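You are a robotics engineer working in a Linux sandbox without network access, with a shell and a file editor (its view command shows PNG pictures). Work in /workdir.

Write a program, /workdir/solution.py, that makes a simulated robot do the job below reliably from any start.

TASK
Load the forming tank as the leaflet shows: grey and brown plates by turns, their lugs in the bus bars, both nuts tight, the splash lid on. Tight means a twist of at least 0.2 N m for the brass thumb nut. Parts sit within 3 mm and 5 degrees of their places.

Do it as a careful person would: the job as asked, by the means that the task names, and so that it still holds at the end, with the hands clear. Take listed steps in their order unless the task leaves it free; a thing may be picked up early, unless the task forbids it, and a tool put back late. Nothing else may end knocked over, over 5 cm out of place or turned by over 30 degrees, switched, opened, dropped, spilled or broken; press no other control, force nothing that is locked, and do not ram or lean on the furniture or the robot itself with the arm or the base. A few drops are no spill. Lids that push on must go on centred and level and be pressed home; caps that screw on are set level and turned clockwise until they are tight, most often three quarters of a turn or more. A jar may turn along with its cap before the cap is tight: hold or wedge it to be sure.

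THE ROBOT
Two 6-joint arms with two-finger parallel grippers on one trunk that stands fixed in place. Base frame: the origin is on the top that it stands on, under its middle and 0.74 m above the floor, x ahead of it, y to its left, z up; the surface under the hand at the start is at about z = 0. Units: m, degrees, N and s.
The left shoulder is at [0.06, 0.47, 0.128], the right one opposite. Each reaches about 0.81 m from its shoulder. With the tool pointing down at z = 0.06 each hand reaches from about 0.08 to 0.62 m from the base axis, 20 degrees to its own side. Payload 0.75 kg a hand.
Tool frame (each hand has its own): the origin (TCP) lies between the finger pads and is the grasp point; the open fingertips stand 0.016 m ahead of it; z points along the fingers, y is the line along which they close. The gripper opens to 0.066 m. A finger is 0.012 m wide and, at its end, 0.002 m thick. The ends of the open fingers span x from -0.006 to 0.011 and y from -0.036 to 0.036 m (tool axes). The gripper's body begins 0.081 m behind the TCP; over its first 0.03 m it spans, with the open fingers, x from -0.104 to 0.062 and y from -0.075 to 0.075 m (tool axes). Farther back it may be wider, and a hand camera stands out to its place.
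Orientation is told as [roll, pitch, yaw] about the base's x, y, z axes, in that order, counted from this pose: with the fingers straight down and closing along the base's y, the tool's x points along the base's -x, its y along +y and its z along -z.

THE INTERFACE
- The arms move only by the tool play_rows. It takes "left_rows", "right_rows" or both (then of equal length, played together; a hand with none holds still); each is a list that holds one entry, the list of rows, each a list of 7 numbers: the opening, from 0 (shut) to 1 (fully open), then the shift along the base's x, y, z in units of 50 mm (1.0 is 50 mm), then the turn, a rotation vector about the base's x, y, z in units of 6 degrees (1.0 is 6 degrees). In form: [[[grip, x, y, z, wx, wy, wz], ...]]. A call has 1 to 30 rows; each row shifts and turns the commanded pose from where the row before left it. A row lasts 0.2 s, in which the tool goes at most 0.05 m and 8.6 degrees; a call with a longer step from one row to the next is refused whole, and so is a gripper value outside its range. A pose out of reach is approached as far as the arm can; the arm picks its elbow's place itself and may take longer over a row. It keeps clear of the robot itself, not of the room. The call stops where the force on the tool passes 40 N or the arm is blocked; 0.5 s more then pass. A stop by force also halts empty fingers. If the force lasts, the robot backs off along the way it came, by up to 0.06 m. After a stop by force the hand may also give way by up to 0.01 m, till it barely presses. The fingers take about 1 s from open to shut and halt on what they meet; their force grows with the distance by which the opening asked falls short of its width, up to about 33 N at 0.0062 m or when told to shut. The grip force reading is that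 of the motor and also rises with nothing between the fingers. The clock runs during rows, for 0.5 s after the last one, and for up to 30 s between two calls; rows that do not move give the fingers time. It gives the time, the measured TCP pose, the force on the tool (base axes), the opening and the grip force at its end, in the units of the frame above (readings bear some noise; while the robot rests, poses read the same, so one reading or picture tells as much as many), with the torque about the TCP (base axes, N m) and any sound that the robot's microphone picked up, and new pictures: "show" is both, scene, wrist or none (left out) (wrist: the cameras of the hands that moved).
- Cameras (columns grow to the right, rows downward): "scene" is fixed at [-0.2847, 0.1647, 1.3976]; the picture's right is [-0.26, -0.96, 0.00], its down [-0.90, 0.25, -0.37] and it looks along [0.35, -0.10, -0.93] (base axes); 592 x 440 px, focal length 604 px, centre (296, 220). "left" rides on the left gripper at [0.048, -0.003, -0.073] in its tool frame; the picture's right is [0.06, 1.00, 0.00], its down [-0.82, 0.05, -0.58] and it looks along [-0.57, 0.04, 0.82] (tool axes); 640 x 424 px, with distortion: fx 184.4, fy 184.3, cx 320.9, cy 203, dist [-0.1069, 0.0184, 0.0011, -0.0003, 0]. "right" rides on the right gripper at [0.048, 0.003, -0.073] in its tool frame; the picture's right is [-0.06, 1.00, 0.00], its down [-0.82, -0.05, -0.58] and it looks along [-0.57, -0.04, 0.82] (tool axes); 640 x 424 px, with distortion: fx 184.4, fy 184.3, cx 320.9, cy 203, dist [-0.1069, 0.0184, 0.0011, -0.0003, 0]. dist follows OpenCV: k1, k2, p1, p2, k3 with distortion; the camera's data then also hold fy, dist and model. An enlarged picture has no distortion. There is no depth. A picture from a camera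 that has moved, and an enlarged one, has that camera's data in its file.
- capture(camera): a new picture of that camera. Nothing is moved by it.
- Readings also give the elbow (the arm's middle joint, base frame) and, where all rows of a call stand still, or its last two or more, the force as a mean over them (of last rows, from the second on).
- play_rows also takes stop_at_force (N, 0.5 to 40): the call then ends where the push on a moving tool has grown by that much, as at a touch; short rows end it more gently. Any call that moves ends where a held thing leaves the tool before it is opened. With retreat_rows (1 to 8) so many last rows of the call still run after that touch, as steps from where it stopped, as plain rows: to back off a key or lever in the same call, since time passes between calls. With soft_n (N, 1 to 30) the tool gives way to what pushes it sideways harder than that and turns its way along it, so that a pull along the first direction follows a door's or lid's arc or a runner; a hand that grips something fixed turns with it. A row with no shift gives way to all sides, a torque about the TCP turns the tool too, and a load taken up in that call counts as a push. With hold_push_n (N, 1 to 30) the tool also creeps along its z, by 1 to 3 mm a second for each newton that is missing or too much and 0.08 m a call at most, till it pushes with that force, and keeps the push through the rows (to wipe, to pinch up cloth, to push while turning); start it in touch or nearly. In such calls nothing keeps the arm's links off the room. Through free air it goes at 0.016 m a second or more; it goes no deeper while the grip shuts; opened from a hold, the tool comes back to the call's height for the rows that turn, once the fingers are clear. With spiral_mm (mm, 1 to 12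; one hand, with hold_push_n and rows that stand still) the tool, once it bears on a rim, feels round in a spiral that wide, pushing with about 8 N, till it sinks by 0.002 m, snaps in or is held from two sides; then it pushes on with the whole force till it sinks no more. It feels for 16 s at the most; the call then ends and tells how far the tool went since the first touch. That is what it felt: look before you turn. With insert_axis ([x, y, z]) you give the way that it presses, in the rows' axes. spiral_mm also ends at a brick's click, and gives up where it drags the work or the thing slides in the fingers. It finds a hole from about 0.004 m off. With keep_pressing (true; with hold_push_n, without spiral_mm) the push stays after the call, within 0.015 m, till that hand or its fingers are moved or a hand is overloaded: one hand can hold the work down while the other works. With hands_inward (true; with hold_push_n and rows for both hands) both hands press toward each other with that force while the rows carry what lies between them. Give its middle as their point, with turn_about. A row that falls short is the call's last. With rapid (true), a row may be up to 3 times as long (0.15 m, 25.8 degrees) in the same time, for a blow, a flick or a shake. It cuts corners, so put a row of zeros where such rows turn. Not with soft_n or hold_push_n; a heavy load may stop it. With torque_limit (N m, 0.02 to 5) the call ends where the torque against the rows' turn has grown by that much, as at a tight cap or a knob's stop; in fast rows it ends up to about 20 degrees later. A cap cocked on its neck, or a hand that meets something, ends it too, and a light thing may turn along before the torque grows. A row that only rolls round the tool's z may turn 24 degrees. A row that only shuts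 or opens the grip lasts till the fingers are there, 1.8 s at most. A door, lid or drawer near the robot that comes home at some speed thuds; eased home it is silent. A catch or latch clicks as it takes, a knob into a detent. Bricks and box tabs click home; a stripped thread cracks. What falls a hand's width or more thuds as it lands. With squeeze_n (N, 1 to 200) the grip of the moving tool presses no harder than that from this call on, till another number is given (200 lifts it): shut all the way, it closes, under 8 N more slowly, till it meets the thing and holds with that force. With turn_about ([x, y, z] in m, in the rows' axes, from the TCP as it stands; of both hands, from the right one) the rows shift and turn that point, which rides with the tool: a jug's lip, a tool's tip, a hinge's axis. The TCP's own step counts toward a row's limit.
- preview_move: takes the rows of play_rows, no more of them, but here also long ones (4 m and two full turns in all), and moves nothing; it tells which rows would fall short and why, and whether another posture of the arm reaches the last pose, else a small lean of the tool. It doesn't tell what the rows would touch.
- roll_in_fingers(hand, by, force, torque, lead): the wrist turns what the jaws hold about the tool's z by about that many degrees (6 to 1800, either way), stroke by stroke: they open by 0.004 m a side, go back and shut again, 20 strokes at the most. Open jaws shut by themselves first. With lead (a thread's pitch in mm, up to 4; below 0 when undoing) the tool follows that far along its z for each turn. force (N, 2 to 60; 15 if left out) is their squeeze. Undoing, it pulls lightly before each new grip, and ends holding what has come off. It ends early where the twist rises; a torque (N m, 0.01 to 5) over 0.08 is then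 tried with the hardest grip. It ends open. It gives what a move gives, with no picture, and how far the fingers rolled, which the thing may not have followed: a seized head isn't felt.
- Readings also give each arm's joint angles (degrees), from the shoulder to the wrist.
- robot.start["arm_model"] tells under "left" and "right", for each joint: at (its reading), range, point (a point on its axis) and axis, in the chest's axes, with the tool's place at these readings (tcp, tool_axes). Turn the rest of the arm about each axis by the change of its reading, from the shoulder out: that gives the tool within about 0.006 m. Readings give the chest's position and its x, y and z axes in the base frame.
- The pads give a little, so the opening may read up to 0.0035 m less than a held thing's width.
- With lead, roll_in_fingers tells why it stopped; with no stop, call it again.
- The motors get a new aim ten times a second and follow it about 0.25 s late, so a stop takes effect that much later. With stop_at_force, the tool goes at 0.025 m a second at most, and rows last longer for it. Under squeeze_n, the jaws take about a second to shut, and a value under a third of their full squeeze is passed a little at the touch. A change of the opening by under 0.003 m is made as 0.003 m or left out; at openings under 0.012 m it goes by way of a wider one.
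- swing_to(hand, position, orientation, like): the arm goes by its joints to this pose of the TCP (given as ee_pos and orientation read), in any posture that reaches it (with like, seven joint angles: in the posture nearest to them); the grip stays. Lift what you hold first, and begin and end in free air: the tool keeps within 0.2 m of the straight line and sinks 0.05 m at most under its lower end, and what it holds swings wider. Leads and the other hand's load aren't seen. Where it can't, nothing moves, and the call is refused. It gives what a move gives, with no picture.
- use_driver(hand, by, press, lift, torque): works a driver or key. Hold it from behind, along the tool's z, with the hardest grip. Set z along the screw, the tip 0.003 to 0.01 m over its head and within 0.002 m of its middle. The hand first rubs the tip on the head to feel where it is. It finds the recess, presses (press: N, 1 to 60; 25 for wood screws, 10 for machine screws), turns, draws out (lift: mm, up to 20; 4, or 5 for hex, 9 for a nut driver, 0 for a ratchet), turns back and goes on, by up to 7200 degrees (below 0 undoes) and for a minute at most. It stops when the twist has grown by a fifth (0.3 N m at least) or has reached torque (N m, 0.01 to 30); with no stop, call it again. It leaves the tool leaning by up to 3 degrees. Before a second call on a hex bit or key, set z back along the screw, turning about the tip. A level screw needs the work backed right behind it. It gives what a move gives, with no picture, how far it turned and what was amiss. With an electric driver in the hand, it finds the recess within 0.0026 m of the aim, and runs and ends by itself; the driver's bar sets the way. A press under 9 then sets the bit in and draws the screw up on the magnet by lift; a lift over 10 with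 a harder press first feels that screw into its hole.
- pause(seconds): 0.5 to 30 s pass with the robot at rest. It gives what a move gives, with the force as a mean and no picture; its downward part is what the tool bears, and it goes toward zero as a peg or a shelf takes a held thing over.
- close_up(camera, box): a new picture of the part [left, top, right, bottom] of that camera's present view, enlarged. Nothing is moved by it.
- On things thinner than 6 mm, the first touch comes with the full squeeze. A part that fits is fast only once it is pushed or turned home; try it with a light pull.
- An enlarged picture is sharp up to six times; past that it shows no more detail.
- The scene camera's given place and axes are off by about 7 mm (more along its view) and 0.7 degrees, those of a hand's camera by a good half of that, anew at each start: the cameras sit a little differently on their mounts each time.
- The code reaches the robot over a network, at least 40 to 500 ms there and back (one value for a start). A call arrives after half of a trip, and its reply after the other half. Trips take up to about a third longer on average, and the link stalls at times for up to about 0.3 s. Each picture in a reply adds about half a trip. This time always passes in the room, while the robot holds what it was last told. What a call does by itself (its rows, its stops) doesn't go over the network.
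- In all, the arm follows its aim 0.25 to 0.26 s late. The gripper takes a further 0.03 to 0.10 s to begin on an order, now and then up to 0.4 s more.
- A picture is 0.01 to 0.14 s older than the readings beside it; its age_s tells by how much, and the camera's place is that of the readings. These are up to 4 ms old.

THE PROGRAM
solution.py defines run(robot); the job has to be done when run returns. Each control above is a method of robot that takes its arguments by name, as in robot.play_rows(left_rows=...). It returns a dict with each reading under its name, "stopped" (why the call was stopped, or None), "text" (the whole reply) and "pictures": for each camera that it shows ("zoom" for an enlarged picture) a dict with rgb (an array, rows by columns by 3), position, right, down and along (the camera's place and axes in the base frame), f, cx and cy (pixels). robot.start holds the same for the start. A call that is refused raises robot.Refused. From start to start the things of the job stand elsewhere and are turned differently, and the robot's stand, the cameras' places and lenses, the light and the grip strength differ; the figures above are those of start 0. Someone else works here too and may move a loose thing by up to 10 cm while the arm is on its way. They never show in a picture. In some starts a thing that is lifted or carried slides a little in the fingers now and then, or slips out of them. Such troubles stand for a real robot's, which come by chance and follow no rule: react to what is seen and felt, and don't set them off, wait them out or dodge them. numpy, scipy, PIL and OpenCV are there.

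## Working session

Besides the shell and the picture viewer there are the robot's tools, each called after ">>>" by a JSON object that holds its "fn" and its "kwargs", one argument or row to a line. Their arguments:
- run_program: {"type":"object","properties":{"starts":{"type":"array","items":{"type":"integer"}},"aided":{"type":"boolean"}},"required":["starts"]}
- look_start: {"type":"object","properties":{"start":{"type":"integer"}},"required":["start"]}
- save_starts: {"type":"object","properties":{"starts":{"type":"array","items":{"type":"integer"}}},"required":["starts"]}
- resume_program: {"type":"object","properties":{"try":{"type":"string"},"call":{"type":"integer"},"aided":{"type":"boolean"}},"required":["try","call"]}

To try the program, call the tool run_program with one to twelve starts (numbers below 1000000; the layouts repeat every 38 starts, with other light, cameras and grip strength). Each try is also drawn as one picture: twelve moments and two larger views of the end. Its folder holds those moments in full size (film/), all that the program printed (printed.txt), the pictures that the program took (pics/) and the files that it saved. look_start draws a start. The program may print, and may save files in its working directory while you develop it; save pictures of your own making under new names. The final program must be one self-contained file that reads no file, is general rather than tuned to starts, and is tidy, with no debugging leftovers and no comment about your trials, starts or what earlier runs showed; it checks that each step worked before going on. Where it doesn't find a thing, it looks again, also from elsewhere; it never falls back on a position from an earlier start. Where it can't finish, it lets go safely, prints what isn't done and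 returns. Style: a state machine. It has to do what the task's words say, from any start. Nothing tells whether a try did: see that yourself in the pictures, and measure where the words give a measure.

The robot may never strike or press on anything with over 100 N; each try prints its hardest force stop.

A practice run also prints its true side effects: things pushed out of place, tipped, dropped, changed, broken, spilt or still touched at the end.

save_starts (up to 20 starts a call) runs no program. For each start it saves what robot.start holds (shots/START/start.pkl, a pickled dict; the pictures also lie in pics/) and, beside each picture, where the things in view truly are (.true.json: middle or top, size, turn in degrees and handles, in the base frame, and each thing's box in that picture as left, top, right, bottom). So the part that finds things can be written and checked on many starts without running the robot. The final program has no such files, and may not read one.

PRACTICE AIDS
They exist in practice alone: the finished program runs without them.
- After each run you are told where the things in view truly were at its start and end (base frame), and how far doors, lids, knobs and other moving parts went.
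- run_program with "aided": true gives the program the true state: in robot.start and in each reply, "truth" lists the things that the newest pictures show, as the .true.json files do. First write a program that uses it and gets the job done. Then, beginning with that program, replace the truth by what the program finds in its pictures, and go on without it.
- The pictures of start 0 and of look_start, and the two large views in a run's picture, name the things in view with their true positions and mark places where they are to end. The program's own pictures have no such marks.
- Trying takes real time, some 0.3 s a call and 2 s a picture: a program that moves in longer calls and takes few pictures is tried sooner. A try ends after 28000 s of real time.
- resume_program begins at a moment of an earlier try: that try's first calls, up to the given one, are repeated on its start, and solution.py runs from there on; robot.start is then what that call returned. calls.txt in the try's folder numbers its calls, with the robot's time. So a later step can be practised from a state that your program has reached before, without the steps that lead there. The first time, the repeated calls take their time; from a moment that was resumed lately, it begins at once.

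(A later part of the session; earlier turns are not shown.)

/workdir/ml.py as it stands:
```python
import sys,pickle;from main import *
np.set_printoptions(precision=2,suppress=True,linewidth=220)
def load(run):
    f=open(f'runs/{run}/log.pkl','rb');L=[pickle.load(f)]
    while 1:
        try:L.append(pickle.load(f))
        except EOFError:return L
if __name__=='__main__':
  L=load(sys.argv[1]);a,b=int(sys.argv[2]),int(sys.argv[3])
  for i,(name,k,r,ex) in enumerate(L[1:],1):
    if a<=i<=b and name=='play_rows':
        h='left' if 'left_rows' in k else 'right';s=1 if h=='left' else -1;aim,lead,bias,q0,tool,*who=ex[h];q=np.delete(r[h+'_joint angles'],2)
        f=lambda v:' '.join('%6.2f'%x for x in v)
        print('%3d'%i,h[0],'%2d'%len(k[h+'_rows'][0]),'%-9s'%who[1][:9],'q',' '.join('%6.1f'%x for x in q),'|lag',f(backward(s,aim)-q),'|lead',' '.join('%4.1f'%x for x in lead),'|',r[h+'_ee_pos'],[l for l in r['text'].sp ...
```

```bash
cd /workdir && sed -n 1,300p p3.py
```

```text
# ---------------------------------------------------------------- the parts and their places

THREAD_PITCH, STROKE, TIGHT = 1.25 * MM, 280, .35
FOOT_RADIUS = .125


class Trouble(Exception):
    """A step did not work."""


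class Place:
    """Where a part goes: its pose there, and the heights at which it has to pass a narrow opening."""

    def __init__(self, name, colour, T, mouths):
        self.name, self.colour, self.T, self.mouths = name, colour, T, mouths
        self.done = False


def leaflet_places():
    """In the leaflet's order. Slots count from the left; grey lugs go to the blue side, brown ones to the red."""
    places = [Place(f'{colour} plate in slot {slot}', colour, pose((0, (5 - slot) * SLOT_PITCH, TANK_FLOOR), turn(yaw)),
                    [TANK_RIM])
              for colour, yaw, slots in (('grey', 0, (9, 7, 5, 3, 1)), ('brown', 180, (2, 4, 6, 8))) for slot in slots]
    sides = ('blue', 1), ('red', -1)
    places += [Place(f'{colour} bar', colour, pose((s * POST_X, 0, PEDESTAL_TOP), turn(90)), [STUD_TOP])
               for colour, s in sides]
    places += [Place(f'nut on the {colour} bar', 'brass', pose((s * POST_X, s * POST_Y, BAR_TOP)), [STUD_TOP])
               for colour, s in sides]
    return places + [Place('splash lid', 'green', pose((0, 0, LID_SEAT), turn(90)), [NUT_TOP, BLOCK_TOP])]


class Part:
    """A part has the pose T while it rests (None if that is not known), and in_hand while an arm holds it.

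    Each kind is pinched across its own y axis. It gives, in mm: its thickness there, the fingers' opening to
    take it and to let it go, and how closely it has to be lined up along the tank's x and y.
    """
    turns = (0, 180)
    rest = 0

    def __init__(self, colour, shape, T=None):
        self.colour, self.shape, self.T = colour, shape, T
        self.name = f'{colour} {type(self).__name__.lower()}'
        self.holder = self.in_hand = None
        self.loose = T is None
        self.seated = False

    def pose(self):
        return self.holder.tool @ self.in_hand if self.holder else self.T

    def bounds(self, margin):
        points = self.shape.edges[:, 0]
        return box(*np.c_[points.min(0) - margin, points.max(0) + margin].ravel())

    def goal(self, place, yaw):
        return place.T

    def is_held(self):
        return max(.7, self.thickness - 4.5) < self.holder.width / MM < self.thickness + 2.5


class Plate(Part):
    thickness, taking, leaving, within, askew = 3, 14, 8, (1, 1.6), 1.2
    play, turns = (2, 1, 2.5, 1.2, 2.5, 1), (0,)

    def grips(self, arm):
        """(cost, the hand's yaw and tilt, the pinch's offset from the goal in mm) for each way to hold it."""
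        return [(.3 * tilt + .1 * ahead + (height - 68), 0, tilt, (ahead + 3, 0, height))
                for tilt in (0, 10, 20, 28, 36) for ahead in (0, 8, 16) for height in (68, 73)]


class Bar(Part):
    thickness, taking, leaving, within, askew = 16, 40, 28, (.8, .8), .6
    play, length, width, top = (3, 1, 2.5, .3, 2, .7), 206, 16, 16

    def grips(self, arm):
        return [(.2 * tilt + .3 * aside, -90 * arm.side, tilt, (0, arm.side * aside, 8 + tilt / 12))
                for tilt in (0, 10, 20, 28) for aside in (0, 20, 40)]


class Nut(Part):
    thickness, taking, leaving, within, askew = 25, 44, 36, (.8, .8), 1.5
    play, length, width, top = (2, 1, 2, .5, 1.5, .1), 26, 26, 13
    turns = range(0, 360, 30)
    rest = 7.5 * MM

    def goal(self, place, yaw):
        return place.T @ pose(R=turn(yaw))

    def grips(self, arm):
        return [(.5 * tilt + .05 * abs(swing), swing - 60 * arm.side, tilt, (0, 0, 9.5))
                for tilt in (0, 15, 25, 33, 40) for swing in (0, -30, 30)]


class Lid(Part):
    thickness, taking, leaving, within, askew = 12, 32, 20, (1, .8), 1
    play, length, width, top = (3, 1, 2.5, .7, 2, .7), 162, 33, 4

    def grips(self, arm):
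        return [(.2 * tilt + .5 * (height - 26), -90 * arm.side, tilt, (0, 0, height))
                for tilt in (0, 10, 20, 28) for height in (26, 31, 35)]


class Move:
    """An arm takes a part to its goal at a place. grasp is the tool's pose on the part, once that is turned by spin."""

    def __init__(self, cost, arm, part, place, goal, grasp, spin):
        self.cost, self.arm, self.part, self.place = cost, arm, part, place
        self.goal, self.grasp, self.spin = goal, grasp, spin


# ---------------------------------------------------------------- the job

class Job:
    def __init__(self, robot):
        self.robot = robot
        self.calibration = Calibration()
        self.arms = [Arm(robot, name, self.calibration) for name in ('left', 'right')]
        self.parts = [Bar('blue', BAR), Bar('red', BAR), Lid('green', LID),
                      Nut('brass', NUT), Nut('brass', NUT)]
        self.places = leaflet_places()
        self.move = None

    # ------------------------------------------------------------ seeing

    def other(self, arm):
        return self.arms[arm is self.arms[0]]

    def scenery(self, without=None, loose=True):
        resting = [p for p in self.parts
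                   if p.T is not None and not p.holder and p is not without and (loose or not p.loose)]
        return sum((p.shape.at(p.T) for p in resting), FIXTURES)

    def hands(self):
        return sum((hand_shape(arm.width).at(arm.tool).grown(1 * MM) for arm in self.arms), Shape())

    def look(self, arm, points=None, without=None):
        """Take a picture, and correct the hand's pose by the fixtures in it."""
        view = arm.view(points)
        view.hands = self.hands()
        view.screen = sum((p.shape.at(p.pose()).grown(1.5 * MM) for p in self.parts if p.holder), view.hands)
        pivot = pose(arm.tool[:3, 3])
        doubt = self.calibration.doubt(arm.side, arm.q) + (1, 1, 1.5, .3, .3, .3)
        fit = Fit([view], self.scenery(without, loose=False), pivot, doubt, inv(pivot))
        if fit.score > .4:
            arm.found_at(inv(fit.T) @ arm.tool, fit.spread)
            view.T = arm.tool @ arm.mount
        return view

    def measure(self, part, views, sigma, about=(0, 0, 0), T=None):
        for view in views:
            view.screen = self.scenery(part) + view.hands
        T = part.pose() if T is None else T
        return Fit(views, part.shape, T @ pose(about), sigma, inv(pose(about)))

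    def spot(self, colour, view, arm):
        """Note where the view shows the loose parts of a colour, and return those that it shows."""
        parts = [p for p in self.parts if p.colour == colour and p.loose and not p.holder]
        fits = []
        for part in parts[:1]:
            for T, length, width, bare in Plan(view, arm.table, part.top * MM).blobs(colour):
                missing = part.length - length / MM
                if bare > .4 and -25 < missing < .55 * part.length and width / MM < part.width + 25:
                    view.screen = FIXTURES + view.hands
                    fits.append(Fit([view], part.shape, T, (4 + max(missing, 0) / 2, 4, 3, .7, .7, 2.5)))
        seen = []
        for fit in sorted((f for f in fits if f.score > .5), key=lambda f: -f.score)[:len(parts)]:
            part = min((p for p in parts if p not in seen),
                       key=lambda p: .04 if p.T is None else np.linalg.norm(gap(p.T, fit.T)[:2]))
            part.T = fit.T
            seen.append(part)
        return seen

    def watch(self, part, region):
        """Measure with both hands' cameras how a part sits in the fingers."""
        arm = part.holder
        if not part.is_held():
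            raise Trouble(f'the {part.name} is no longer in the fingers')
        views = [self.look(arm, region), self.look(self.other(arm), region)]
        about, T = apply(inv(part.in_hand), PINCH), arm.tool @ pinched(part.in_hand)
        fit, slid = [self.measure(part, views, np.multiply(part.play, (k, 1, k, 1, k, 1)), about, T) for k in (1, 3.5)]
        if slid.score > fit.score + .04:
            print('SLID', round(fit.score, 2), round(slid.score, 2), (slid.x / Calibration.UNIT).round(1))  #D
            fit = slid
        if fit.score < .35:
            raise Trouble(f'the {part.name} is not seen in the hand')
        part.in_hand = inv(arm.tool) @ fit.T

    def lug_evidence(self, plate, view):
        """Above zero if the view shows a plate's lug on its +x side, below zero if on the other."""
        view.screen = self.scenery(plate) + view.hands
        T = Fit([view], PLATE_BODY, plate.T, (.7, 1.5, .5, 1.5, .5, .7)).T
        here, there = [Fit([view], LUG, T @ pose(R=turn(yaw)), (.4, .8, .4, .3, .2, .2), search=100).score for yaw in (0, 180)]
        return here - there

    def survey(self, part, sigma):
        """Measure with both hands' cameras how a part rests in the tank."""
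        region = apply(part.T, part.bounds(25 * MM))
        return self.measure(part, [self.look(arm, region, without=part) for arm in self.arms], sigma)

    # ------------------------------------------------------------ planning

    def next_place(self):
        return next((p for p in self.places if not p.done), None)

    def occupant(self, place):
        return next((p for p in self.parts if p.colour == place.colour and p.T is not None
                     and np.linalg.norm(gap(p.T, place.T)[:2]) < SLOT_PITCH / 2), None)

    def obstacles(self, without):
        return self.scenery(without) + ROBOT.at(inv(self.calibration.station()))

    def headroom(self, part, T, grasp, opening):
        """How far above its pose T the part must stay for the hand to keep clear of the things around."""
        around, hand = self.obstacles(part), hand_shape(opening * MM, camera=True)
        for lift in np.arange(0, 40, 2) * MM:
            if hand.at(shifted(T @ grasp, z=lift)).distance(around) > 1.5 * MM:
                break
        return lift

    @staticmethod
    def way_in(part, place, goal, arm):
        """The part's poses from the clear air down to the place's first opening."""
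        near = at_height(goal, place.mouths[0] + 10 * MM)
        if not isinstance(part, Plate):
            return [at_height(near, ABOVE_ALL), near]
        over = at_height(near, LUG_TOP + 10 * MM)
        gate = shifted(over, y=arm.side * 66 * MM - over[1, 3], z=ABOVE_ALL - over[2, 3])
        return [over, near] if in_tank(part.T) else [gate, over, near]

    def plan(self, part, place, arms=None):
        """The best Move that takes the part from where it rests to the place, or None."""
        moves = []
        for arm in arms or self.arms:
            for cost, yaw, tilt, offset in part.grips(arm):
                goal, hand = part.goal(place, yaw), hand_pose((0, 0, 0), yaw, -tilt)
                grasp = inv(goal) @ shifted(hand, *(goal[:3, 3] + np.array(offset) * MM - apply(hand, PINCH)))
                way = [T @ grasp for T in self.way_in(part, place, goal, arm)]
                if not arm.reaches(goal @ grasp, *way):
                    continue
                strain = max(0, 50 - arm.joints(way[-1])[2]) * .3
                for spin in part.turns:
                    T = part.T @ pose(R=turn(spin))
                    if arm.reaches(T @ grasp, shifted(T @ grasp, z=.05)):
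                        roll = max(0, abs(arm.joints(T @ grasp)[5]) - 60) * .02
                        moves.append(Move(cost + strain + roll, arm, part, place, goal, grasp, spin))
        best = None
        for move in sorted(moves, key=lambda m: m.cost):
            if best and move.cost >= best.cost:
                break
            taking = self.headroom(part, part.T @ pose(R=turn(move.spin)), move.grasp, self.opening_for(part))
            leaving = self.headroom(part, move.goal, move.grasp, part.leaving)
            move.cost += (3 * taking + (.4 if isinstance(part, Plate) else 3) * leaving) / MM
            if move.cost < (best.cost if best else 40):
                best = move
        return best

    @staticmethod
    def opening_for(part):
        return part.leaving + 2 if in_tank(part.T) else part.taking

    def plan_relay(self, part, place):
        """A Move to a free slot from which the other arm can take the plate on."""
        options, start = [], part.T
        for via in self.places:
            if via.colour == place.colour and via is not place and not self.occupant(via):
                first = self.plan(part, via)
                part.T = via.T
                second = first and self.plan(part, place, [self.other(first.arm)])
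                part.T = start
                if second:
                    options.append((first.cost + second.cost, first))
        return min(options, key=lambda o: o[0])[1] if options else None

    # ------------------------------------------------------------ moving

    def travel(self, arm, *poses, height=ABOVE_ALL):
        """Rise clear of everything, cross to above the first pose and go on through the poses."""
        points = np.vstack([[(0, 0, 20 * MM)]] + [apply(p.in_hand, p.bounds(0)) for p in self.parts if p.holder is arm])
        rise, cross = [shifted(T, z=max(0, height - apply(T, points)[:, 2].min())) for T in (arm.tool, poses[0])]
        way = [rise, cross, *poses]
        way = [T for T, before in zip(way, [arm.tool] + way) if np.abs(gap(T, before) / Calibration.UNIT).max() > 3]
        if way and not arm.go(*way):
            raise Trouble(f'the {arm.name} arm was stopped on its way')

    def stand_by(self, arm):
        post = hand_pose((0, arm.side * .29, .2), -90 * arm.side)
        if np.abs(gap(arm.tool, post) / Calibration.UNIT).max() > 20:
            self.travel(arm, post)
        if arm.opening < FULL_OPENING:
            arm.grip(FULL_OPENING)

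    def line_up(self, part, goal):
        """Bring the held part to a pose by sight."""
        arm, within = part.holder, np.array([*part.within, 3])
        region = apply(goal, part.bounds(25 * MM))
        for attempt in range(7):
            self.watch(part, region)
```

```bash
cd /workdir && sed -n 300,600p p3.py; cat dev.py build.sh
```

```text
            self.watch(part, region)
            miss = gap(part.pose(), goal) / Calibration.UNIT
            print('miss', miss.round(1))  #D
            leeway = 1 + max(0, attempt - 3) / 4
            if (abs(miss[:3]) < leeway * within).all() and abs(miss[3:]).max() < leeway * part.askew:
                return
            arm.settle(goal @ inv(part.in_hand), within * .7, part.in_hand[:3, 3], part.askew * .7)
        raise Trouble(f'the {part.name} cannot be lined up')

    @staticmethod
    def lower(part, goal, z):
        part.holder.go(at_height(goal, z) @ inv(part.in_hand), step=.007, touching=True)
        print('lower', round(z / MM), (gap(part.pose(), at_height(goal, z)) / Calibration.UNIT).round(1), part.holder.force)  #D

    def enter(self, part, goal, mouth):
        """Pass the held part through a narrow opening, and see that it went in."""
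        for _ in range(4):
            self.line_up(part, at_height(goal, mouth + 5 * MM))
            self.lower(part, goal, mouth - 11 * MM)
            self.watch(part, apply(part.pose(), part.bounds(25 * MM)))
            miss = gap(part.pose(), at_height(goal, mouth)) / Calibration.UNIT
            foot = apply(part.pose(), part.bounds(0)[::2])[:, 2].max()
            print('entered', miss.round(1), round((foot - mouth) / MM, 1))  #D
            if foot < mouth - 1.2 * MM and abs(miss[:2]).max() < 4:
                return
            part.holder.go(shifted(part.holder.tool, z=mouth + 6 * MM - part.pose()[2, 3]), step=.01)
        raise Trouble(f'the {part.name} does not go in')

    def draw_out(self, part):
        """Slide a part from under the overhanging foot of an arm."""
        points = apply(part.T, part.shape.edges[:, 0])[:, :2]
        for foot in apply(inv(self.calibration.station()), [(.06, .47, 0), (.06, -.47, 0)])[:, :2]:
            nearest = min(points - foot, key=np.linalg.norm)
            reach = np.linalg.norm(nearest)
            if reach < FOOT_RADIUS:
                part.holder.go(shifted(part.holder.tool, *nearest * (FOOT_RADIUS / reach - 1), 2 * MM), step=.01, touching=True)

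    # ------------------------------------------------------------ states: each returns the next one

    def find_tank(self):
        for arm in self.arms:
            arm.go(at_height(arm.tool, .3), hand_pose((.29, arm.side * .15, .3)))
        views = []
        for arm in self.arms:
            view = arm.view()
            arm.table = table_tint(view.rgb)
            fingers = Fit([view], finger_edges(arm.width), arm.tool, (3.5, 3.5, 3.5, .3, .3, .3))
            arm.mount = inv(fingers.T) @ view.T
            view.T = arm.tool @ arm.mount
            view.screen = self.hands()
            strength, tank = Plan(view, arm.table, PEDESTAL_TOP).tank()
            top = pose((0, 0, PEDESTAL_TOP))
            fit = Fit([view], FIXTURES, tank @ top, (5, 5, 10, 3, 3, 2), inv(top), search=3000)
            if fit.score < .35:
                raise Trouble('the tank is not found')
            arm.found_at(inv(fit.T) @ arm.tool, fit.spread)
            view.T = arm.tool @ arm.mount
            view.screen = FIXTURES + hand_shape(arm.width).at(arm.tool).grown(2 * MM)
            views.append(view)
        fit = Fit(views, LEAFLET, pose((.25, 0, 0), turn(90)), (80, 40, 2, .5, .5, 10), search=20000)
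        print('leaflet', np.round(fit.scores, 2), (fit.T[:3, 3] / MM).round(), angles(fit.T[:3, :3]).round())  #D
        self.leaflet = LEAFLET.at(fit.T).grown(12 * MM) if fit.score > .3 else Shape()
        return self.find_parts

    def find_parts(self):
        for arm, (colour, (rack, slots)) in zip(self.arms, RACKS.items()):
            plates = [Plate(colour, PLATE_BODY, rack @ pose((0, (k - (slots - 1) / 2) * RACK_PITCH, RACK_FLOOR)))
                      for k in range(slots)]
            self.parts = [p for p in self.parts if p.colour != colour] + plates
            views = []
            for y in (.36, .29):
                self.travel(arm, hand_pose((0, arm.side * y, .2), -90 * arm.side))
                view = self.look(arm)
                for loose in TINTS:
                    self.spot(loose, view, arm)
                views.append(self.look(arm, apply(rack, box(-50, 50, -90, 90, 0, 115) * MM)))
            for plate in plates:
                plate.T = self.measure(plate, views, (.7, 1, .5, 2, .5, .7)).T
            for plate in plates:
                evidence = sum(self.lug_evidence(plate, view) for view in views)
                print(colour, round(evidence, 2))  #D
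                plate.T, plate.shape = plate.T @ pose(R=turn(180 * (evidence < 0))), PLATE
        return self.choose

    def choose(self):
        place = self.next_place()
        if place is None:
            return self.finish
        there = self.occupant(place)
        if there and there.seated:
            place.done = not isinstance(there, Nut)
            return self.choose if place.done else self.tighten
        taken = [self.occupant(p) for p in self.places if p.done]
        parts = [p for p in self.parts if p.colour == place.colour and p not in taken and p.T is not None]
        if not parts:
            return self.search
        parts = [there] if there else parts
        moves = [m for m in (self.plan(p, place) for p in parts) if m]
        moves = moves or [m for m in (self.plan_relay(p, place) for p in parts[:2]) if m]
        if not moves:
            raise Trouble(f'no grip leads to the {place.name}')
        self.move = m = min(moves, key=lambda m: m.cost)
        print('MOVE', m.arm.name, m.part.name, '->', m.place.name, round(m.cost, 1), angles((m.goal @ m.grasp)[:3, :3] @ DOWN).round(), m.spin)  #D
        return self.fetch

    def search(self):
        colour = self.next_place().colour
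        for x, y, yaw in ((0, .29, -90), (0, .42, -90), (-.15, .25, -120), (.06, .33, -20)):
            for arm in self.arms[::1 if colour == 'blue' else -1]:
                self.travel(arm, hand_pose((x, arm.side * y, .22), arm.side * yaw))
                if self.spot(colour, self.look(arm), arm):
                    return self.choose
        raise Trouble(f'no {colour} part is found')

    def fetch(self):
        arm, part, grasp = self.move.arm, self.move.part, self.move.grasp
        self.stand_by(self.other(arm))
        expected = part.T @ pose(R=turn(self.move.spin))
        arm.opening = max(self.opening_for(part), 40 * part.loose) * MM
        self.travel(arm, shifted(expected @ grasp, z=48 * MM))
        if part.loose:
            if part not in self.spot(part.colour, self.look(arm), arm):
                part.T = None
                raise Trouble(f'the {part.name} is gone from where it lay')
            if np.linalg.norm(gap(part.T, expected)[:2]) > 20 * MM:
                print('MOVED', (gap(part.T, expected) / Calibration.UNIT).round(1))  #D
                return self.choose
            if isinstance(part, Bar):
                part.T = part.T @ pose(((inv(part.T) @ expected)[0, 3], 0, 0))
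        else:
            view = self.look(arm, apply(part.T, part.bounds(0) + box(-10, 10, -70, 70, 0, 0) * MM))
            part.T = self.measure(part, [view], (.7, 1, .5, 1.5, .5, .7)).T
        period = 360 / len(part.turns) if not isinstance(part, Nut) else 1
        yaw = angles(expected[:3, :3])[0]
        yaw += wrap(angles(part.T[:3, :3])[0] - yaw, period)
        pinch = apply(grasp, PINCH)
        part.T = part.T @ pose(R=turn(yaw - angles(part.T[:3, :3])[0]))
        pick = pose(apply(part.T, pinch), turn(yaw)) @ pose(-pinch) @ grasp
        arm.opening = self.opening_for(part) * MM
        arm.settle(shifted(pick, z=22 * MM), (2, 2, 6), PINCH, 2)
        if not (arm.go(shifted(pick, z=2 * MM), step=.012) and arm.tool[2, 3] < pick[2, 3] + 9 * MM):
            raise Trouble(f'the fingers do not get down to the {part.name}')
        arm.settle(pick, (1.5, 1.5, 1.8), PINCH, 1.5)
        arm.grip(0, squeeze_n=200)
        print('grip', arm.width, (gap(arm.tool, pick) / Calibration.UNIT).round(1))  #D
        part.in_hand, part.holder, part.seated = pinched(inv(arm.tool) @ part.T), arm, False
        if not part.is_held():
            part.holder = None
            raise Trouble(f'the grip on the {part.name} has missed')
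        self.draw_out(part)
        return self.carry

    def carry(self):
        arm, part, place = self.move.arm, self.move.part, self.move.place
        way = [T @ inv(part.in_hand) for T in self.way_in(part, place, self.move.goal, arm)]
        height = LUG_TOP + 10 * MM if isinstance(part, Plate) and in_tank(part.T) else ABOVE_ALL
        free = height if in_tank(part.T) else 50 * MM
        if part.pose()[2, 3] < free and not arm.go(at_height(part.pose(), free) @ inv(part.in_hand), step=.015, touching=True):
            raise Trouble(f'the {part.name} does not come up')
        if isinstance(part, Bar) and not in_tank(part.pose()):
            aside = np.array([-.04, arm.side * .2, way[0][2, 3]])
            way = [at_height(pose(.6 * arm.tool[:3, 3] + .4 * aside, arm.tool[:3, :3]), aside[2]), pose(aside, way[0][:3, :3]), *way]
        self.travel(arm, *way, height=height)
        return self.insert

    def insert(self):
        part, goal = self.move.part, self.move.goal
        for mouth in self.move.place.mouths:
            self.enter(part, goal, mouth)
        if isinstance(part, Plate):
            self.lower(part, goal, goal[2, 3] + self.headroom(part, goal, inv(part.in_hand), part.leaving) - 1 * MM)
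        if not part.is_held():
            raise Trouble(f'the {part.name} is no longer in the fingers')
        return self.release

    def release(self):
        arm, part = self.move.arm, self.move.part
        arm.grip(part.leaving * MM)
        part.holder, part.T, part.loose = None, shifted(self.move.goal, z=part.rest), False
        arm.go(shifted(arm.tool, z=40 * MM), step=.015, touching=True)
        arm.opening = FULL_OPENING
        self.travel(arm, shifted(arm.tool, z=10 * MM))
        return self.check

    def check(self):
        part = self.move.part
        fit = self.survey(part, (1, 1, 4, 1, 2, 1))
        miss = gap(fit.T, part.T) / Calibration.UNIT
        print('CHECK', np.round(fit.scores, 2), miss.round(1))  #D
        if fit.score < .4:
            part.T, part.loose = None, True
            raise Trouble(f'the {part.name} is not seen at its place')
        part.seated = abs(miss[:3]).max() < 2.8 and abs(miss[3:]).max() < 2.5
        if not part.seated:
            part.T = fit.T
            raise Trouble(f'the {part.name} has not gone home')
        return self.choose

    def tighten(self):
        """Run the nut down its stud in strokes of the wrist, then twist it tight with the full grip."""
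        place = self.next_place()
        nut, arm = self.occupant(place), self.arms[bool(place.T[1, 3] < 0)]
        self.stand_by(self.other(arm))
        yaw = STROKE / 2 - arm.side * arm.joints(hand_pose(place.T[:3, 3]))[0]

        def grasp():
            return hand_pose((*place.T[:2, 3], nut.T[2, 3] + 21.5 * MM), yaw)

        def height():
            fit = self.survey(nut, (.5, .5, 3, 1, 1, .1))
            print('nut', np.round(fit.scores, 2), (gap(fit.T, place.T) / Calibration.UNIT).round(1))  #D
            if fit.score < .35:
                raise Trouble('the nut is not seen on its stud')
            nut.T = at_height(place.T, fit.T[2, 3])
            return nut.T[2, 3] - place.T[2, 3]

        arm.opening = nut.leaving * MM
        self.travel(arm, shifted(grasp(), z=20 * MM))
        height()
        for stroke in range(16):
            arm.settle(grasp(), (1.2, 1.2, 2), PINCH, 1.5)
            arm.grip(0, squeeze_n=10)
            free = arm.roll(STROKE, torque_limit=.1)
            print('stroke', free, arm.width, arm.torque, arm.q[5])  #D
            arm.grip(nut.leaving * MM, squeeze_n=200)
            arm.roll(-STROKE / 2 + arm.side * arm.q[5])
            nut.T = shifted(nut.T, z=-free * THREAD_PITCH * STROKE / 360)
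            if (not free or stroke % 3 == 2) and height() < 1.5 * MM and not free:
                break
        else:
            raise Trouble('the nut does not run down')
        arm.settle(grasp(), (1.2, 1.2, 2), PINCH, 1.5)
        arm.grip(0)
        for _ in range(25):
            arm.roll(3)
            print('twist', arm.width, arm.torque, arm.q[5])  #D
            place.done = abs(arm.torque) >= TIGHT
            if place.done:
                break
        arm.grip(nut.leaving * MM)
        arm.go(shifted(arm.tool, z=30 * MM), step=.015, touching=True)
        if not place.done:
            raise Trouble('the nut does not get tight')
        return self.choose

    def recover(self):
        """Go on with a part that is still held; otherwise get the hands free and plan anew."""
        for part in self.parts:
            if part.holder and part.is_held():
                return self.carry
            if part.holder:
                part.holder, part.T, part.loose = None, None, True
        if not self.move:
            return self.find_tank
        arm = self.move.arm
        if arm.opening < self.move.part.leaving * MM:
            arm.grip(self.move.part.leaving * MM)
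        self.travel(arm, shifted(arm.tool, z=10 * MM))
        return self.choose

    def finish(self):
        for arm in self.arms:
            self.stand_by(arm)

    def run(self, state=None):
        state, troubles = state or self.find_tank, []
        while state:
            try:
                state = state()
            except (Trouble, self.robot.Refused) as trouble:
                print('Trouble:', trouble)
                troubles.append(self.next_place())
                state = self.recover if troubles.count(troubles[-1]) < 3 else None


def in_tank(T):
    return abs(T[0, 3]) < .05 and abs(T[1, 3]) < .11


def pinched(in_hand):
    """A part's pose in the hand once the fingers have drawn it flat into their middle."""
    normal = in_hand[:3, 1] * np.sign(in_hand[1, 1])
    T = pose(PINCH) @ twist(np.r_[0, 0, 0, np.degrees(np.cross(normal, (0, 1, 0)))]) @ pose(-PINCH) @ in_hand
    return shifted(T, y=-T[1, 3])


def run(robot):
    Job(robot).run()
"""dev wrapper: logs calls, draws fits, replays"""
import pickle,os,sys,time,traceback,numpy as np,cv2,builtins
np.set_printoptions(precision=2,suppress=True,linewidth=200)
def draw(view,items):
    im=((view.rgb/255.)**.75*255).astype('uint8').copy()
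    for (T,P,D),col in items:
        uv,n=view.trace(T,P,D)
        for p in uv[np.isfinite(uv).all(1)&(abs(uv)<5000).all(1)]: cv2.circle(im,tuple(np.round(p*16).astype(int)),9,col,-1,cv2.LINE_AA,4)
    return im
class Rec:
    def __init__(s,r,log=None):
        s.r=r;s.n=0;s.replay=log;s.t0=time.time();s.busy=0
        if log is None: s.start=r.start;s.Refused=r.Refused;s.f=open('log.pkl','wb');pickle.dump(s.pack(dict(r.start)),s.f)
        else: s.f=open(log,'rb');s.start=s.unpack(pickle.load(s.f));s.Refused=type('Refused',(Exception,),{})
        s.last=s.start;s.truth=s.start.get('truth')
    def pack(s,r):
        r=dict(r);r['pictures']={k:{**v,'rgb':cv2.imencode('.png',v['rgb'],[cv2.IMWRITE_PNG_COMPRESSION,1])[1]} for k,v in (r.get('pictures') or {}).items()};return r
    def unpack(s,r):
        for v in r['pictures'].values(): v['rgb']=cv2.imdecode(v['rgb'],1)
        return r
    def __getattr__(s,name):
        if name.startswith('_'): raise AttributeError(name)
        def call(**k):
            s.n+=1;t=time.time()
            if s.replay:
                nm,_,r,_=pickle.load(s.f);r=s.unpack(r)
                if nm!=name: raise SystemExit(f'replay diverged at {s.n}: {nm} vs {name}')
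            else:
                r=getattr(s.r,name)(**k);pickle.dump((name,k,s.pack(r),s.extra() if 'extra' in s.__dict__ else None),s.f);s.f.flush()
            s.busy+=time.time()-t
            if r.get('truth'): s.truth=r['truth']
            if r.get('t') is not None: s.last=r
            if r.get('stopped'): (s.pr if 'torque grew' in r['stopped'] else print)('  STOPPED',s.n,name,r['stopped'][:150])
            if 'sound' in r.get('text','') or name not in('play_rows','capture','close_up'): print('  TEXT',name,[l for l in r['text'].split('\n') if not l.startswith(('left_','right_','chest','t:','truth'))])
            return r
        return call
def wrap(G,body=None,out='.'):
    def run(robot,log=None):
        R=Rec(robot,log);os.makedirs(out+'/fits',exist_ok=True);Fit=G['Fit'];init=Fit.__init__;U=np.array([1e3]*3+[1]*3)
        lf=open(out+'/log.txt','w')
        def pr(*a,**k):
            builtins.print('[%d %.0fs]'%(R.n,R.last['t']),*a,flush=True,file=lf)
            if str(a[0]).startswith(('Trouble','SLID','MOVED','Not','Done','The')): builtins.print('[%d %.0fs]'%(R.n,R.last['t']),*a,flush=True)
        G['print']=builtins.print if body and not G.get('QUIET') and 0 else pr;R.pr=pr
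        fl=open(out+'/fits.txt','w')
        vi=G['View'].__init__
        def vinit(s,p): vi(s,p);s.n=R.n;s.items=[]
        G['View'].__init__=vinit
        def finit(s,views,shape,A,sigma,*a,**k):
            t=time.time();init(s,views,shape,A,sigma,*a,**k);who=sys._getframe(1).f_code.co_name+'<'+sys._getframe(2).f_code.co_name
            builtins.print(R.n,who,[v.n for v in views],np.round(s.scores,2),[len(o[1]) for o in s.outlines],'x',s.x*U,'sig',np.array(sigma,float),'left',s.spread,'%.1fs'%(time.time()-t),file=fl,flush=True)
            for v,P,D in s.outlines:
                v.items.append(((s.T,P,D,v.T),[(255,0,255),(0,255,0),(255,255,0),(0,255,255)][min(len(v.items),1+len(v.items)%3) if len(v.items) else 0]))
                T0=v.T;its=[((T0@G['inv'](Tv)@T,P,D),c) for (T,P,D,Tv),c in v.items]
                cv2.imwrite(out+'/fits/%04d.jpg'%v.n,draw(v,its)[...,::-1],[cv2.IMWRITE_JPEG_QUALITY,92])
        Fit.__init__=finit
        if G.get('CK'):
            import cloud;job=cloud.load(G,G['CK']);job.robot=R
            for a in job.arms: a.robot=R
        else: job=G['Job'](R)
        G['JOB']=job
        R.extra=lambda:{a.name:(a.aim.copy(),a.lead.copy(),None,a.q.copy(),a.tool,sys._getframe(3).f_code.co_name,sys._getframe(4).f_code.co_name) for a in job.arms}
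        def save(name):
            for a in job.arms: a.robot=None
            job.robot=None
            import cloud;cloud.dump(job,G,out+'/ck/%04d_%s.pkl'%(R.n,name))
            job.robot=R
            for a in job.arms: a.robot=R
        os.makedirs(out+'/ck',exist_ok=True)
        def hook(name):
            f=getattr(G['Job'],name)
            def g(s,*a,**k): save(name);return f(s,*a,**k)
            g.__name__=name;setattr(G['Job'],name,g)
        for n in ('choose','tighten','insert','recover'):
            if hasattr(G['Job'],n): hook(n)
        try:
            (body or G['Job'].run)(job)
        except Exception: traceback.print_exc(file=sys.stdout)
        builtins.print('real %.0f s, in calls %.0f s, cpu %.0f s, calls %d, cal'%(time.time()-R.t0,R.busy,time.process_time(),R.n),job.calibration.x)
    return run
if __name__=='__main__':
    d=sys.argv[1];G={'__name__':'sol'};exec(compile(open('main.py').read(),'main.py','exec'),G)
    os.makedirs('rp',exist_ok=True);wrap(G,None,'rp')(None,f'runs/{d}/log.pkl')
#!/bin/bash
cd /workdir; cat p1.py p2.py p3.py > main.py; cp main.py solution.py
[ "$1" = final ] && sed -i '/  #D$/d' solution.py
if [ "$1" != final ]; then
 echo -e "\nimport sys; sys.path.insert(0,'/workdir'); import dev\nBODY=None" >> solution.py
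 [ -n "$1" ] && cat "$1" >> solution.py
 echo "run=dev.wrap(globals(),BODY)" >> solution.py
fi
python3 -c "import ast;ast.parse(open('solution.py').read())"
```

```bash
cd /workdir && ls runs | tail -20; for s in 5 7 9; do echo == $s; cat runs/017_start$s/printed.txt | cut -c1-220 | head -30; done; cat tl.py; ls runs/017_start5
```

```text
012_start10
013_start0
014_start0
015_start0
015_start1
015_start10
015_start2
016_start1
017_start0
017_start10
017_start11
017_start13
017_start16
017_start2
017_start21
017_start3
017_start4
017_start5
017_start7
017_start9
== 5
  STOPPED 76 play_rows stopped in row 4 (left hand): the held thing left the tool; the commanded pose is now the measured one
[76 112s] Trouble: the grey plate does not come up
Traceback (most recent call last):
  File "/workdir/dev.py", line 77, in run
    (body or G['Job'].run)(job)
    ~~~~~~~~~~~~~~~~~~~~~~^^^^^
  File "solution.py", line 1231, in run
    state = state()
  File "solution.py", line 1073, in search
    if self.spot(colour, self.look(arm), arm):
       ~~~~~~~~~^^^^^^^^^^^^^^^^^^^^^^^^^^^^^
  File "solution.py", line 837, in spot
    for T, length, width, bare in Plan(view, arm.table, part.top * MM).blobs(colour):
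                                                        ^^^^^^^^
AttributeError: 'Plate' object has no attribute 'top'
real 374 s, in calls 294 s, cpu 38 s, calls 150, cal [310.82 -21.51  -0.25   0.22  -0.45   0.2    0.7   -1.52   2.16   0.28   0.86  -1.18  -1.98   2.1    2.63]
== 7
  STOPPED 170 play_rows stopped in row 6 (left hand): the held thing left the tool; the commanded pose is now the measured one
[170 260s] Trouble: the brown plate does not come up
[190 297s] SLID 0.27 0.61 [ -1.8   0.3   3.    0.9 -15.5  -0.8]
  STOPPED 207 play_rows stopped in row 11 (right hand): the force on the tool passed its limit at 40 N (the readings are from after the stop); the commanded pose is now the m
[217 334s] Trouble: the fingers do not get down to the brown plate
[222 343s] Trouble: the fingers do not get down to the brown plate
real 539 s, in calls 437 s, cpu 57 s, calls 222, cal [316.2   31.97  -0.06  -1.1   -0.37   0.28   1.47  -1.05   2.79  -1.75  -0.25  -0.26   4.89  -0.83  -3.02]
== 9
  STOPPED 159 play_rows stopped in row 6 (left hand): the held thing left the tool; the commanded pose is now the measured one
[159 228s] Trouble: the brown plate does not come up
[180 267s] SLID 0.3 0.58 [ -0.9   0.2   0.8   0.8 -15.6  -0.5]
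  STOPPED 204 play_rows stopped in row 10 (right hand): the force on the tool passed its limit at 41 N (the readings are from after the stop); the commanded pose is now the m
[215 306s] Trouble: the fingers do not get down to the brown plate
[220 313s] Trouble: the fingers do not get down to the brown plate
real 509 s, in calls 413 s, cpu 57 s, calls 220, cal [311.07  28.39  -0.27   0.2   -0.72   0.79   0.69  -1.77   1.34   0.32   0.88  -1.54  -2.02   2.11   3.54]
import sys,numpy as np
from ml import load
L=load(sys.argv[1]);a,b=int(sys.argv[2]),int(sys.argv[3]);key=sys.argv[4] if len(sys.argv)>4 else None
for i,(name,k,r,ex) in enumerate(L[1:],1):
    if a<=i<=b:
        h='left' if 'left_rows' in k or k.get('camera')=='left' else 'right'
        print(i,name[:5],h[0],len(k.get(h+'_rows',[[]])[0]),ex[h][5:],'t',r.get('t'),r.get(h+'_ee_pos'),r.get(h+'_orientation'),'F',r.get(h+'_wrist_force'),'w',r.get(h+'_grip_width'),r.get(h+'_grip_force'),[l for l in r['text'].split('\n') if 'sound' in l or 'heard' in l or 'reach' in l],[(t['centre'],t['yaw'],t.get('tilt')) for t in r.get('truth') or [] if key and key in t['name'] and abs(t['centre'][2]-.059)>.002] if name!='play_rows' else '')
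calls.txt
ck
film
film.png
fits
fits.txt
log.pkl
log.txt
pics
printed.txt
solution.py
```

```bash
cd /workdir && grep -h "SLID" runs/01[5-7]*/printed.txt | head -40; cat pl.py; cat rpl.py; cat b2.py
```

```text
[180 270s] SLID 0.6 0.66 [-1.7 -0.1  1.  -0.3  0.4  0.4]
[54 99s] SLID 0.67 0.77 [-0.1 -2.5 -0.7 -0.5 -0.2 -0.1]
[306 528s] SLID 0.6 0.64 [-0.  -0.2 -2.2  0.  -1.5 -0.5]
[190 297s] SLID 0.27 0.61 [ -1.8   0.3   3.    0.9 -15.5  -0.8]
[180 267s] SLID 0.3 0.58 [ -0.9   0.2   0.8   0.8 -15.6  -0.5]
import json,glob,pickle,sys,time,main;from main import *
np.set_printoptions(precision=1,suppress=True,linewidth=220)
def truth(s):
    T={}
    for f in glob.glob(f'shots/{s}/pics/*.true.json'):
        for t in json.load(open(f))['things']: T[t['name'],tuple(t['centre'])]=t
    return list(T.values())
def setup(s):
    class R: start=pickle.load(open(f'shots/{s}/start.pkl','rb'))
    job=Job(R);tr=truth(s)
    P=np.array([t['centre'] for t in tr if 'positive' in t['name']]);N=np.array([t['centre'] for t in tr if 'negative' in t['name']])
    y=(P[:,1].mean()+.25) if len(P)==4 else N[:,1].mean()-.26
    job.calibration.x[:2]=(P if len(P) else N)[0,0]*1e3+5,round((y*1e3-30)/50)*50+30
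    W=inv(job.calibration.station());nuts=iter(job.parts[3:5])
    for t in tr:
        T=W@pose((*t['centre'][:2],0),turn(t['yaw']))
        if 'bar' in t['name']: job.parts[t['name'][0]=='r'].T=T
        if 'lid' in t['name']: job.parts[2].T=T
        if 'nut' in t['name']: next(nuts).T=T
    for c,(rack,n) in RACKS.items():
        job.parts+=[Plate(c,PLATE,rack@pose((0,(k-(n-1)/2)*RACK_PITCH,RACK_FLOOR),turn(180*((k+(c=='brown'))%2)))) for k in range(n)]
    return job
if __name__=='__main__':
  main.print=lambda *a:None
  for s in map(int,sys.argv[2:]):
    job=setup(s);out=[];t=time.time()
    if sys.argv[1]=='l':
        for p in job.places[:9]:
            p.done=True;next(q for q in job.parts if q.colour==p.colour and not in_tank(q.T)).T=p.T
    while 1:
        try: st=job.choose()
        except Trouble as e:
            out.append('!!'+str(e));next(p for p in job.places if not p.done).done=True;continue
        if st==job.finish:break
        if st==job.search: out.append('missing');next(p for p in job.places if not p.done).done=True
        if st==job.tighten: next(p for p in job.places if not p.done).done=True
        if st==job.fetch:
            m=job.move;a=angles((m.goal@m.grasp)[:3,:3]@DOWN)
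            T=m.part.T@pose(R=turn(m.spin))
            out.append('%s>%s t%d c%d h%d/%d e%d'%(m.arm.name[0],m.place.name.split()[-1] if 'slot' in m.place.name else m.place.colour,-a[1],m.cost,1e3*job.headroom(m.part,T,m.grasp,job.opening_for(m.part)),1e3*job.headroom(m.part,m.goal,m.grasp,m.part.leaving),m.arm.joints(job.way_in(m.part,m.place,m.goal,m.arm)[-1]@m.grasp)[2]))
            m.part.T=m.goal;m.part.loose=False;m.part.seated=True
    print(s,job.calibration.x[:2],' | '.join(out),'%.0fs'%(time.time()-t),flush=True)
import sys,dev,os
G={'__name__':'sol'};exec(compile(open('main.py').read(),'main.py','exec'),G)
body=None
if len(sys.argv)>2: exec(open(sys.argv[2]).read(),G);body=G['BODY']
os.makedirs('rp',exist_ok=True);dev.wrap(G,body,'rp')(None,f'runs/{sys.argv[1]}/log.pkl')
def BODY(job):
    import pickle
    job.find_tank();job.find_parts()
    for p in job.parts: print(p.name,None if p.T is None else (job.calibration.station()@p.T)[:3,3].round(3))
    L,R=job.arms;out=[]
    if job.calibration.x[0]<230:
      job.travel(R,hand_pose((0,-.2,.17),90,-15))
      for yaw,op in ((0,.066),(0,.03),(-90,.03),(90,.03)):
        L.opening=op;job.travel(L,hand_pose((0,.08,.16),yaw));L.grip(op)
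        job.look(L);v=job.look(R);v=R.view(apply(L.tool,box(-110,90,-80,80,-150,20)*MM));out.append((v.n,v.T,L.tool,L.width))
      pickle.dump(out,open('views.pkl','wb'))
      job.stand_by(R);job.stand_by(L)
    for p in job.places[:9]: p.done=True
    job.places[11],job.places[12]=job.places[12],job.places[11]
    job.run(job.choose)
```

```bash
cd /workdir && cat st.py; python3 st.py 017 2>&1 | cut -c1-260 | head -60; grep -n -B3 -A25 "STOPPED.*body\|STOPPED.*meet" runs/017_start4/log.txt | cut -c1-200 | head -70
```

```text
import sys,re,glob,numpy as np,collections
np.set_printoptions(precision=2,suppress=True,linewidth=200)
D=collections.defaultdict(list)
nums=lambda l:[float(x) for x in re.findall(r'-?\d+\.?\d*',l.split('] ',1)[1])]
for r in sys.argv[1:]:
  for f in glob.glob(f'runs/{r}_*/log.txt'):
    k=None;n=0
    for l in open(f):
        if 'MOVE ' in l: k=l.split()[5]
        if 'miss' in l and 'Trouble' not in l: n+=1
        if 'lower' in l and n: D[k,'looks'].append([n]);n=0
        if 'CHECK' in l: D[k,'check'].append(nums(l))
        if 'entered' in l: D[k,'entered'].append(nums(l))
        if '] grip' in l: D[k,'grip'].append(np.multiply(nums(l),[1e3]+[1]*6))
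        if 'twist' in l: D['nut','twist'].append(np.abs(nums(l)))
        if '] nut' in l: D['nut','see'].append(nums(l))
for k,v in sorted(D.items()):
    v=np.array(v);print(k,len(v),'mean',v.mean(0),'\n     min',v.min(0),'max',v.max(0))
('bar', 'check') 17 mean [ 0.8   0.71  0.04  0.01  0.75 -0.14 -0.07 -0.01] 
     min [ 0.68  0.58 -0.8  -0.6  -0.6  -1.1  -0.5  -0.3 ] max [ 0.85  0.83  0.8   0.9  15.9   0.1   0.7   0.3 ]
('bar', 'entered') 21 mean [ -0.11   0.14 -10.48  -0.08  -0.07  -0.03  -8.07] 
     min [ -0.9  -1.4 -16.2  -3.6  -0.5  -0.3 -15.7] max [ 0.9  1.5 -6.   4.4  0.4  0.3  0.3]
('bar', 'grip') 18 mean [15.83 -0.13  0.04 -0.18  0.04  0.01 -0.03] 
     min [15.6 -3.4 -2.3 -1.8 -0.3 -0.3 -0.3] max [16.   1.7  1.3  1.2  0.3  0.3  0.4]
('bar', 'looks') 21 mean [3.] 
     min [2] max [5]
('lid', 'check') 8 mean [ 0.83  0.83  0.6  -0.25  0.64 -0.24  0.11 -0.04] 
     min [ 0.79  0.82 -0.4  -1.3  -0.3  -0.6  -0.3  -0.2 ] max [0.88 0.85 1.4  1.5  1.3  0.2  0.3  0.3 ]
('lid', 'entered') 16 mean [ 0.36 -0.17 -9.07 -0.16 -0.08  0.01 -8.58] 
     min [ -1.4  -1.5 -12.4  -0.8  -0.4  -0.2 -12.2] max [ 1.6  2.  -7.   0.4  0.3  0.4 -6.2]
('lid', 'grip') 8 mean [10.91  0.51  0.15  1.07 -0.05 -0.04  0.09] 
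     min [10.8 -0.4 -1.5 -0.8 -0.5 -0.4 -0.2] max [11.1  1.2  1.1  3.9  0.2  0.1  0.4]
('lid', 'looks') 16 mean [2.31] 
     min [2] max [4]
('nut', 'check') 16 mean [ 0.8   0.83 -0.03  0.07  0.01  0.24 -0.01  0.03] 
     min [ 0.7   0.74 -0.5  -0.3  -0.3  -0.1  -0.5  -0.1 ] max [0.87 0.91 0.5  0.4  0.5  0.7  0.3  0.1 ]
('nut', 'entered') 17 mean [ 0.11  0.26 -3.08  0.36 -0.18 -0.02 -2.96] 
     min [-1.2 -0.4 -3.9 -0.2 -0.6 -0.2 -3.8] max [ 0.8  1.4 -0.2  1.4  0.2  0.2 -0.1]
('nut', 'grip') 16 mean [24.02  0.06 -0.09  0.27  0.05 -0.03 -0.02] 
     min [23.1 -1.4 -4.7 -1.2 -0.1 -0.2 -0.4] max [25.1  1.4  2.8  2.2  0.4  0.3  0.3]
('nut', 'looks') 17 mean [3.] 
     min [2] max [6]
('nut', 'see') 67 mean [ 0.79  0.8   0.04  0.12  3.29  0.16  0.06 14.33] 
     min [ 0.54  0.62 -0.6  -0.3  -0.8   0.   -0.9  -0.  ] max [ 0.92  0.92  0.5   0.4   7.8   0.4   0.9  60.  ]
('nut', 'twist') 121 mean [  0.02   0.22 125.96] 
     min [ 0.02  0.01 98.6 ] max [  0.03   0.45 141.9 ]
('plate', 'check') 111 mean [ 0.77  0.77  0.18  0.03 -0.11  0.07 -0.13  0.01] 
     min [ 0.62  0.45 -1.1  -1.8  -0.8  -1.3  -0.7  -0.5 ] max [0.88 0.89 1.1  1.8  0.4  1.5  0.5  0.6 ]
('plate', 'entered') 111 mean [ -0.     0.02 -10.85   0.02  -0.03  -0.02 -10.7 ] 
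     min [ -1.3  -1.5 -14.   -1.6  -1.   -0.8 -13.9] max [ 1.9  1.8 -2.2  1.8  1.3  1.1 -1.5]
('plate', 'grip') 114 mean [ 1.66 -0.01  0.24 -0.15  0.04  0.   -0.03] 
     min [ 1.5 -2.  -1.6 -2.1 -0.4 -0.4 -0.5] max [2.  1.8 2.  4.  0.4 0.4 0.5]
('plate', 'looks') 111 mean [2.21] 
     min [1] max [6]
```

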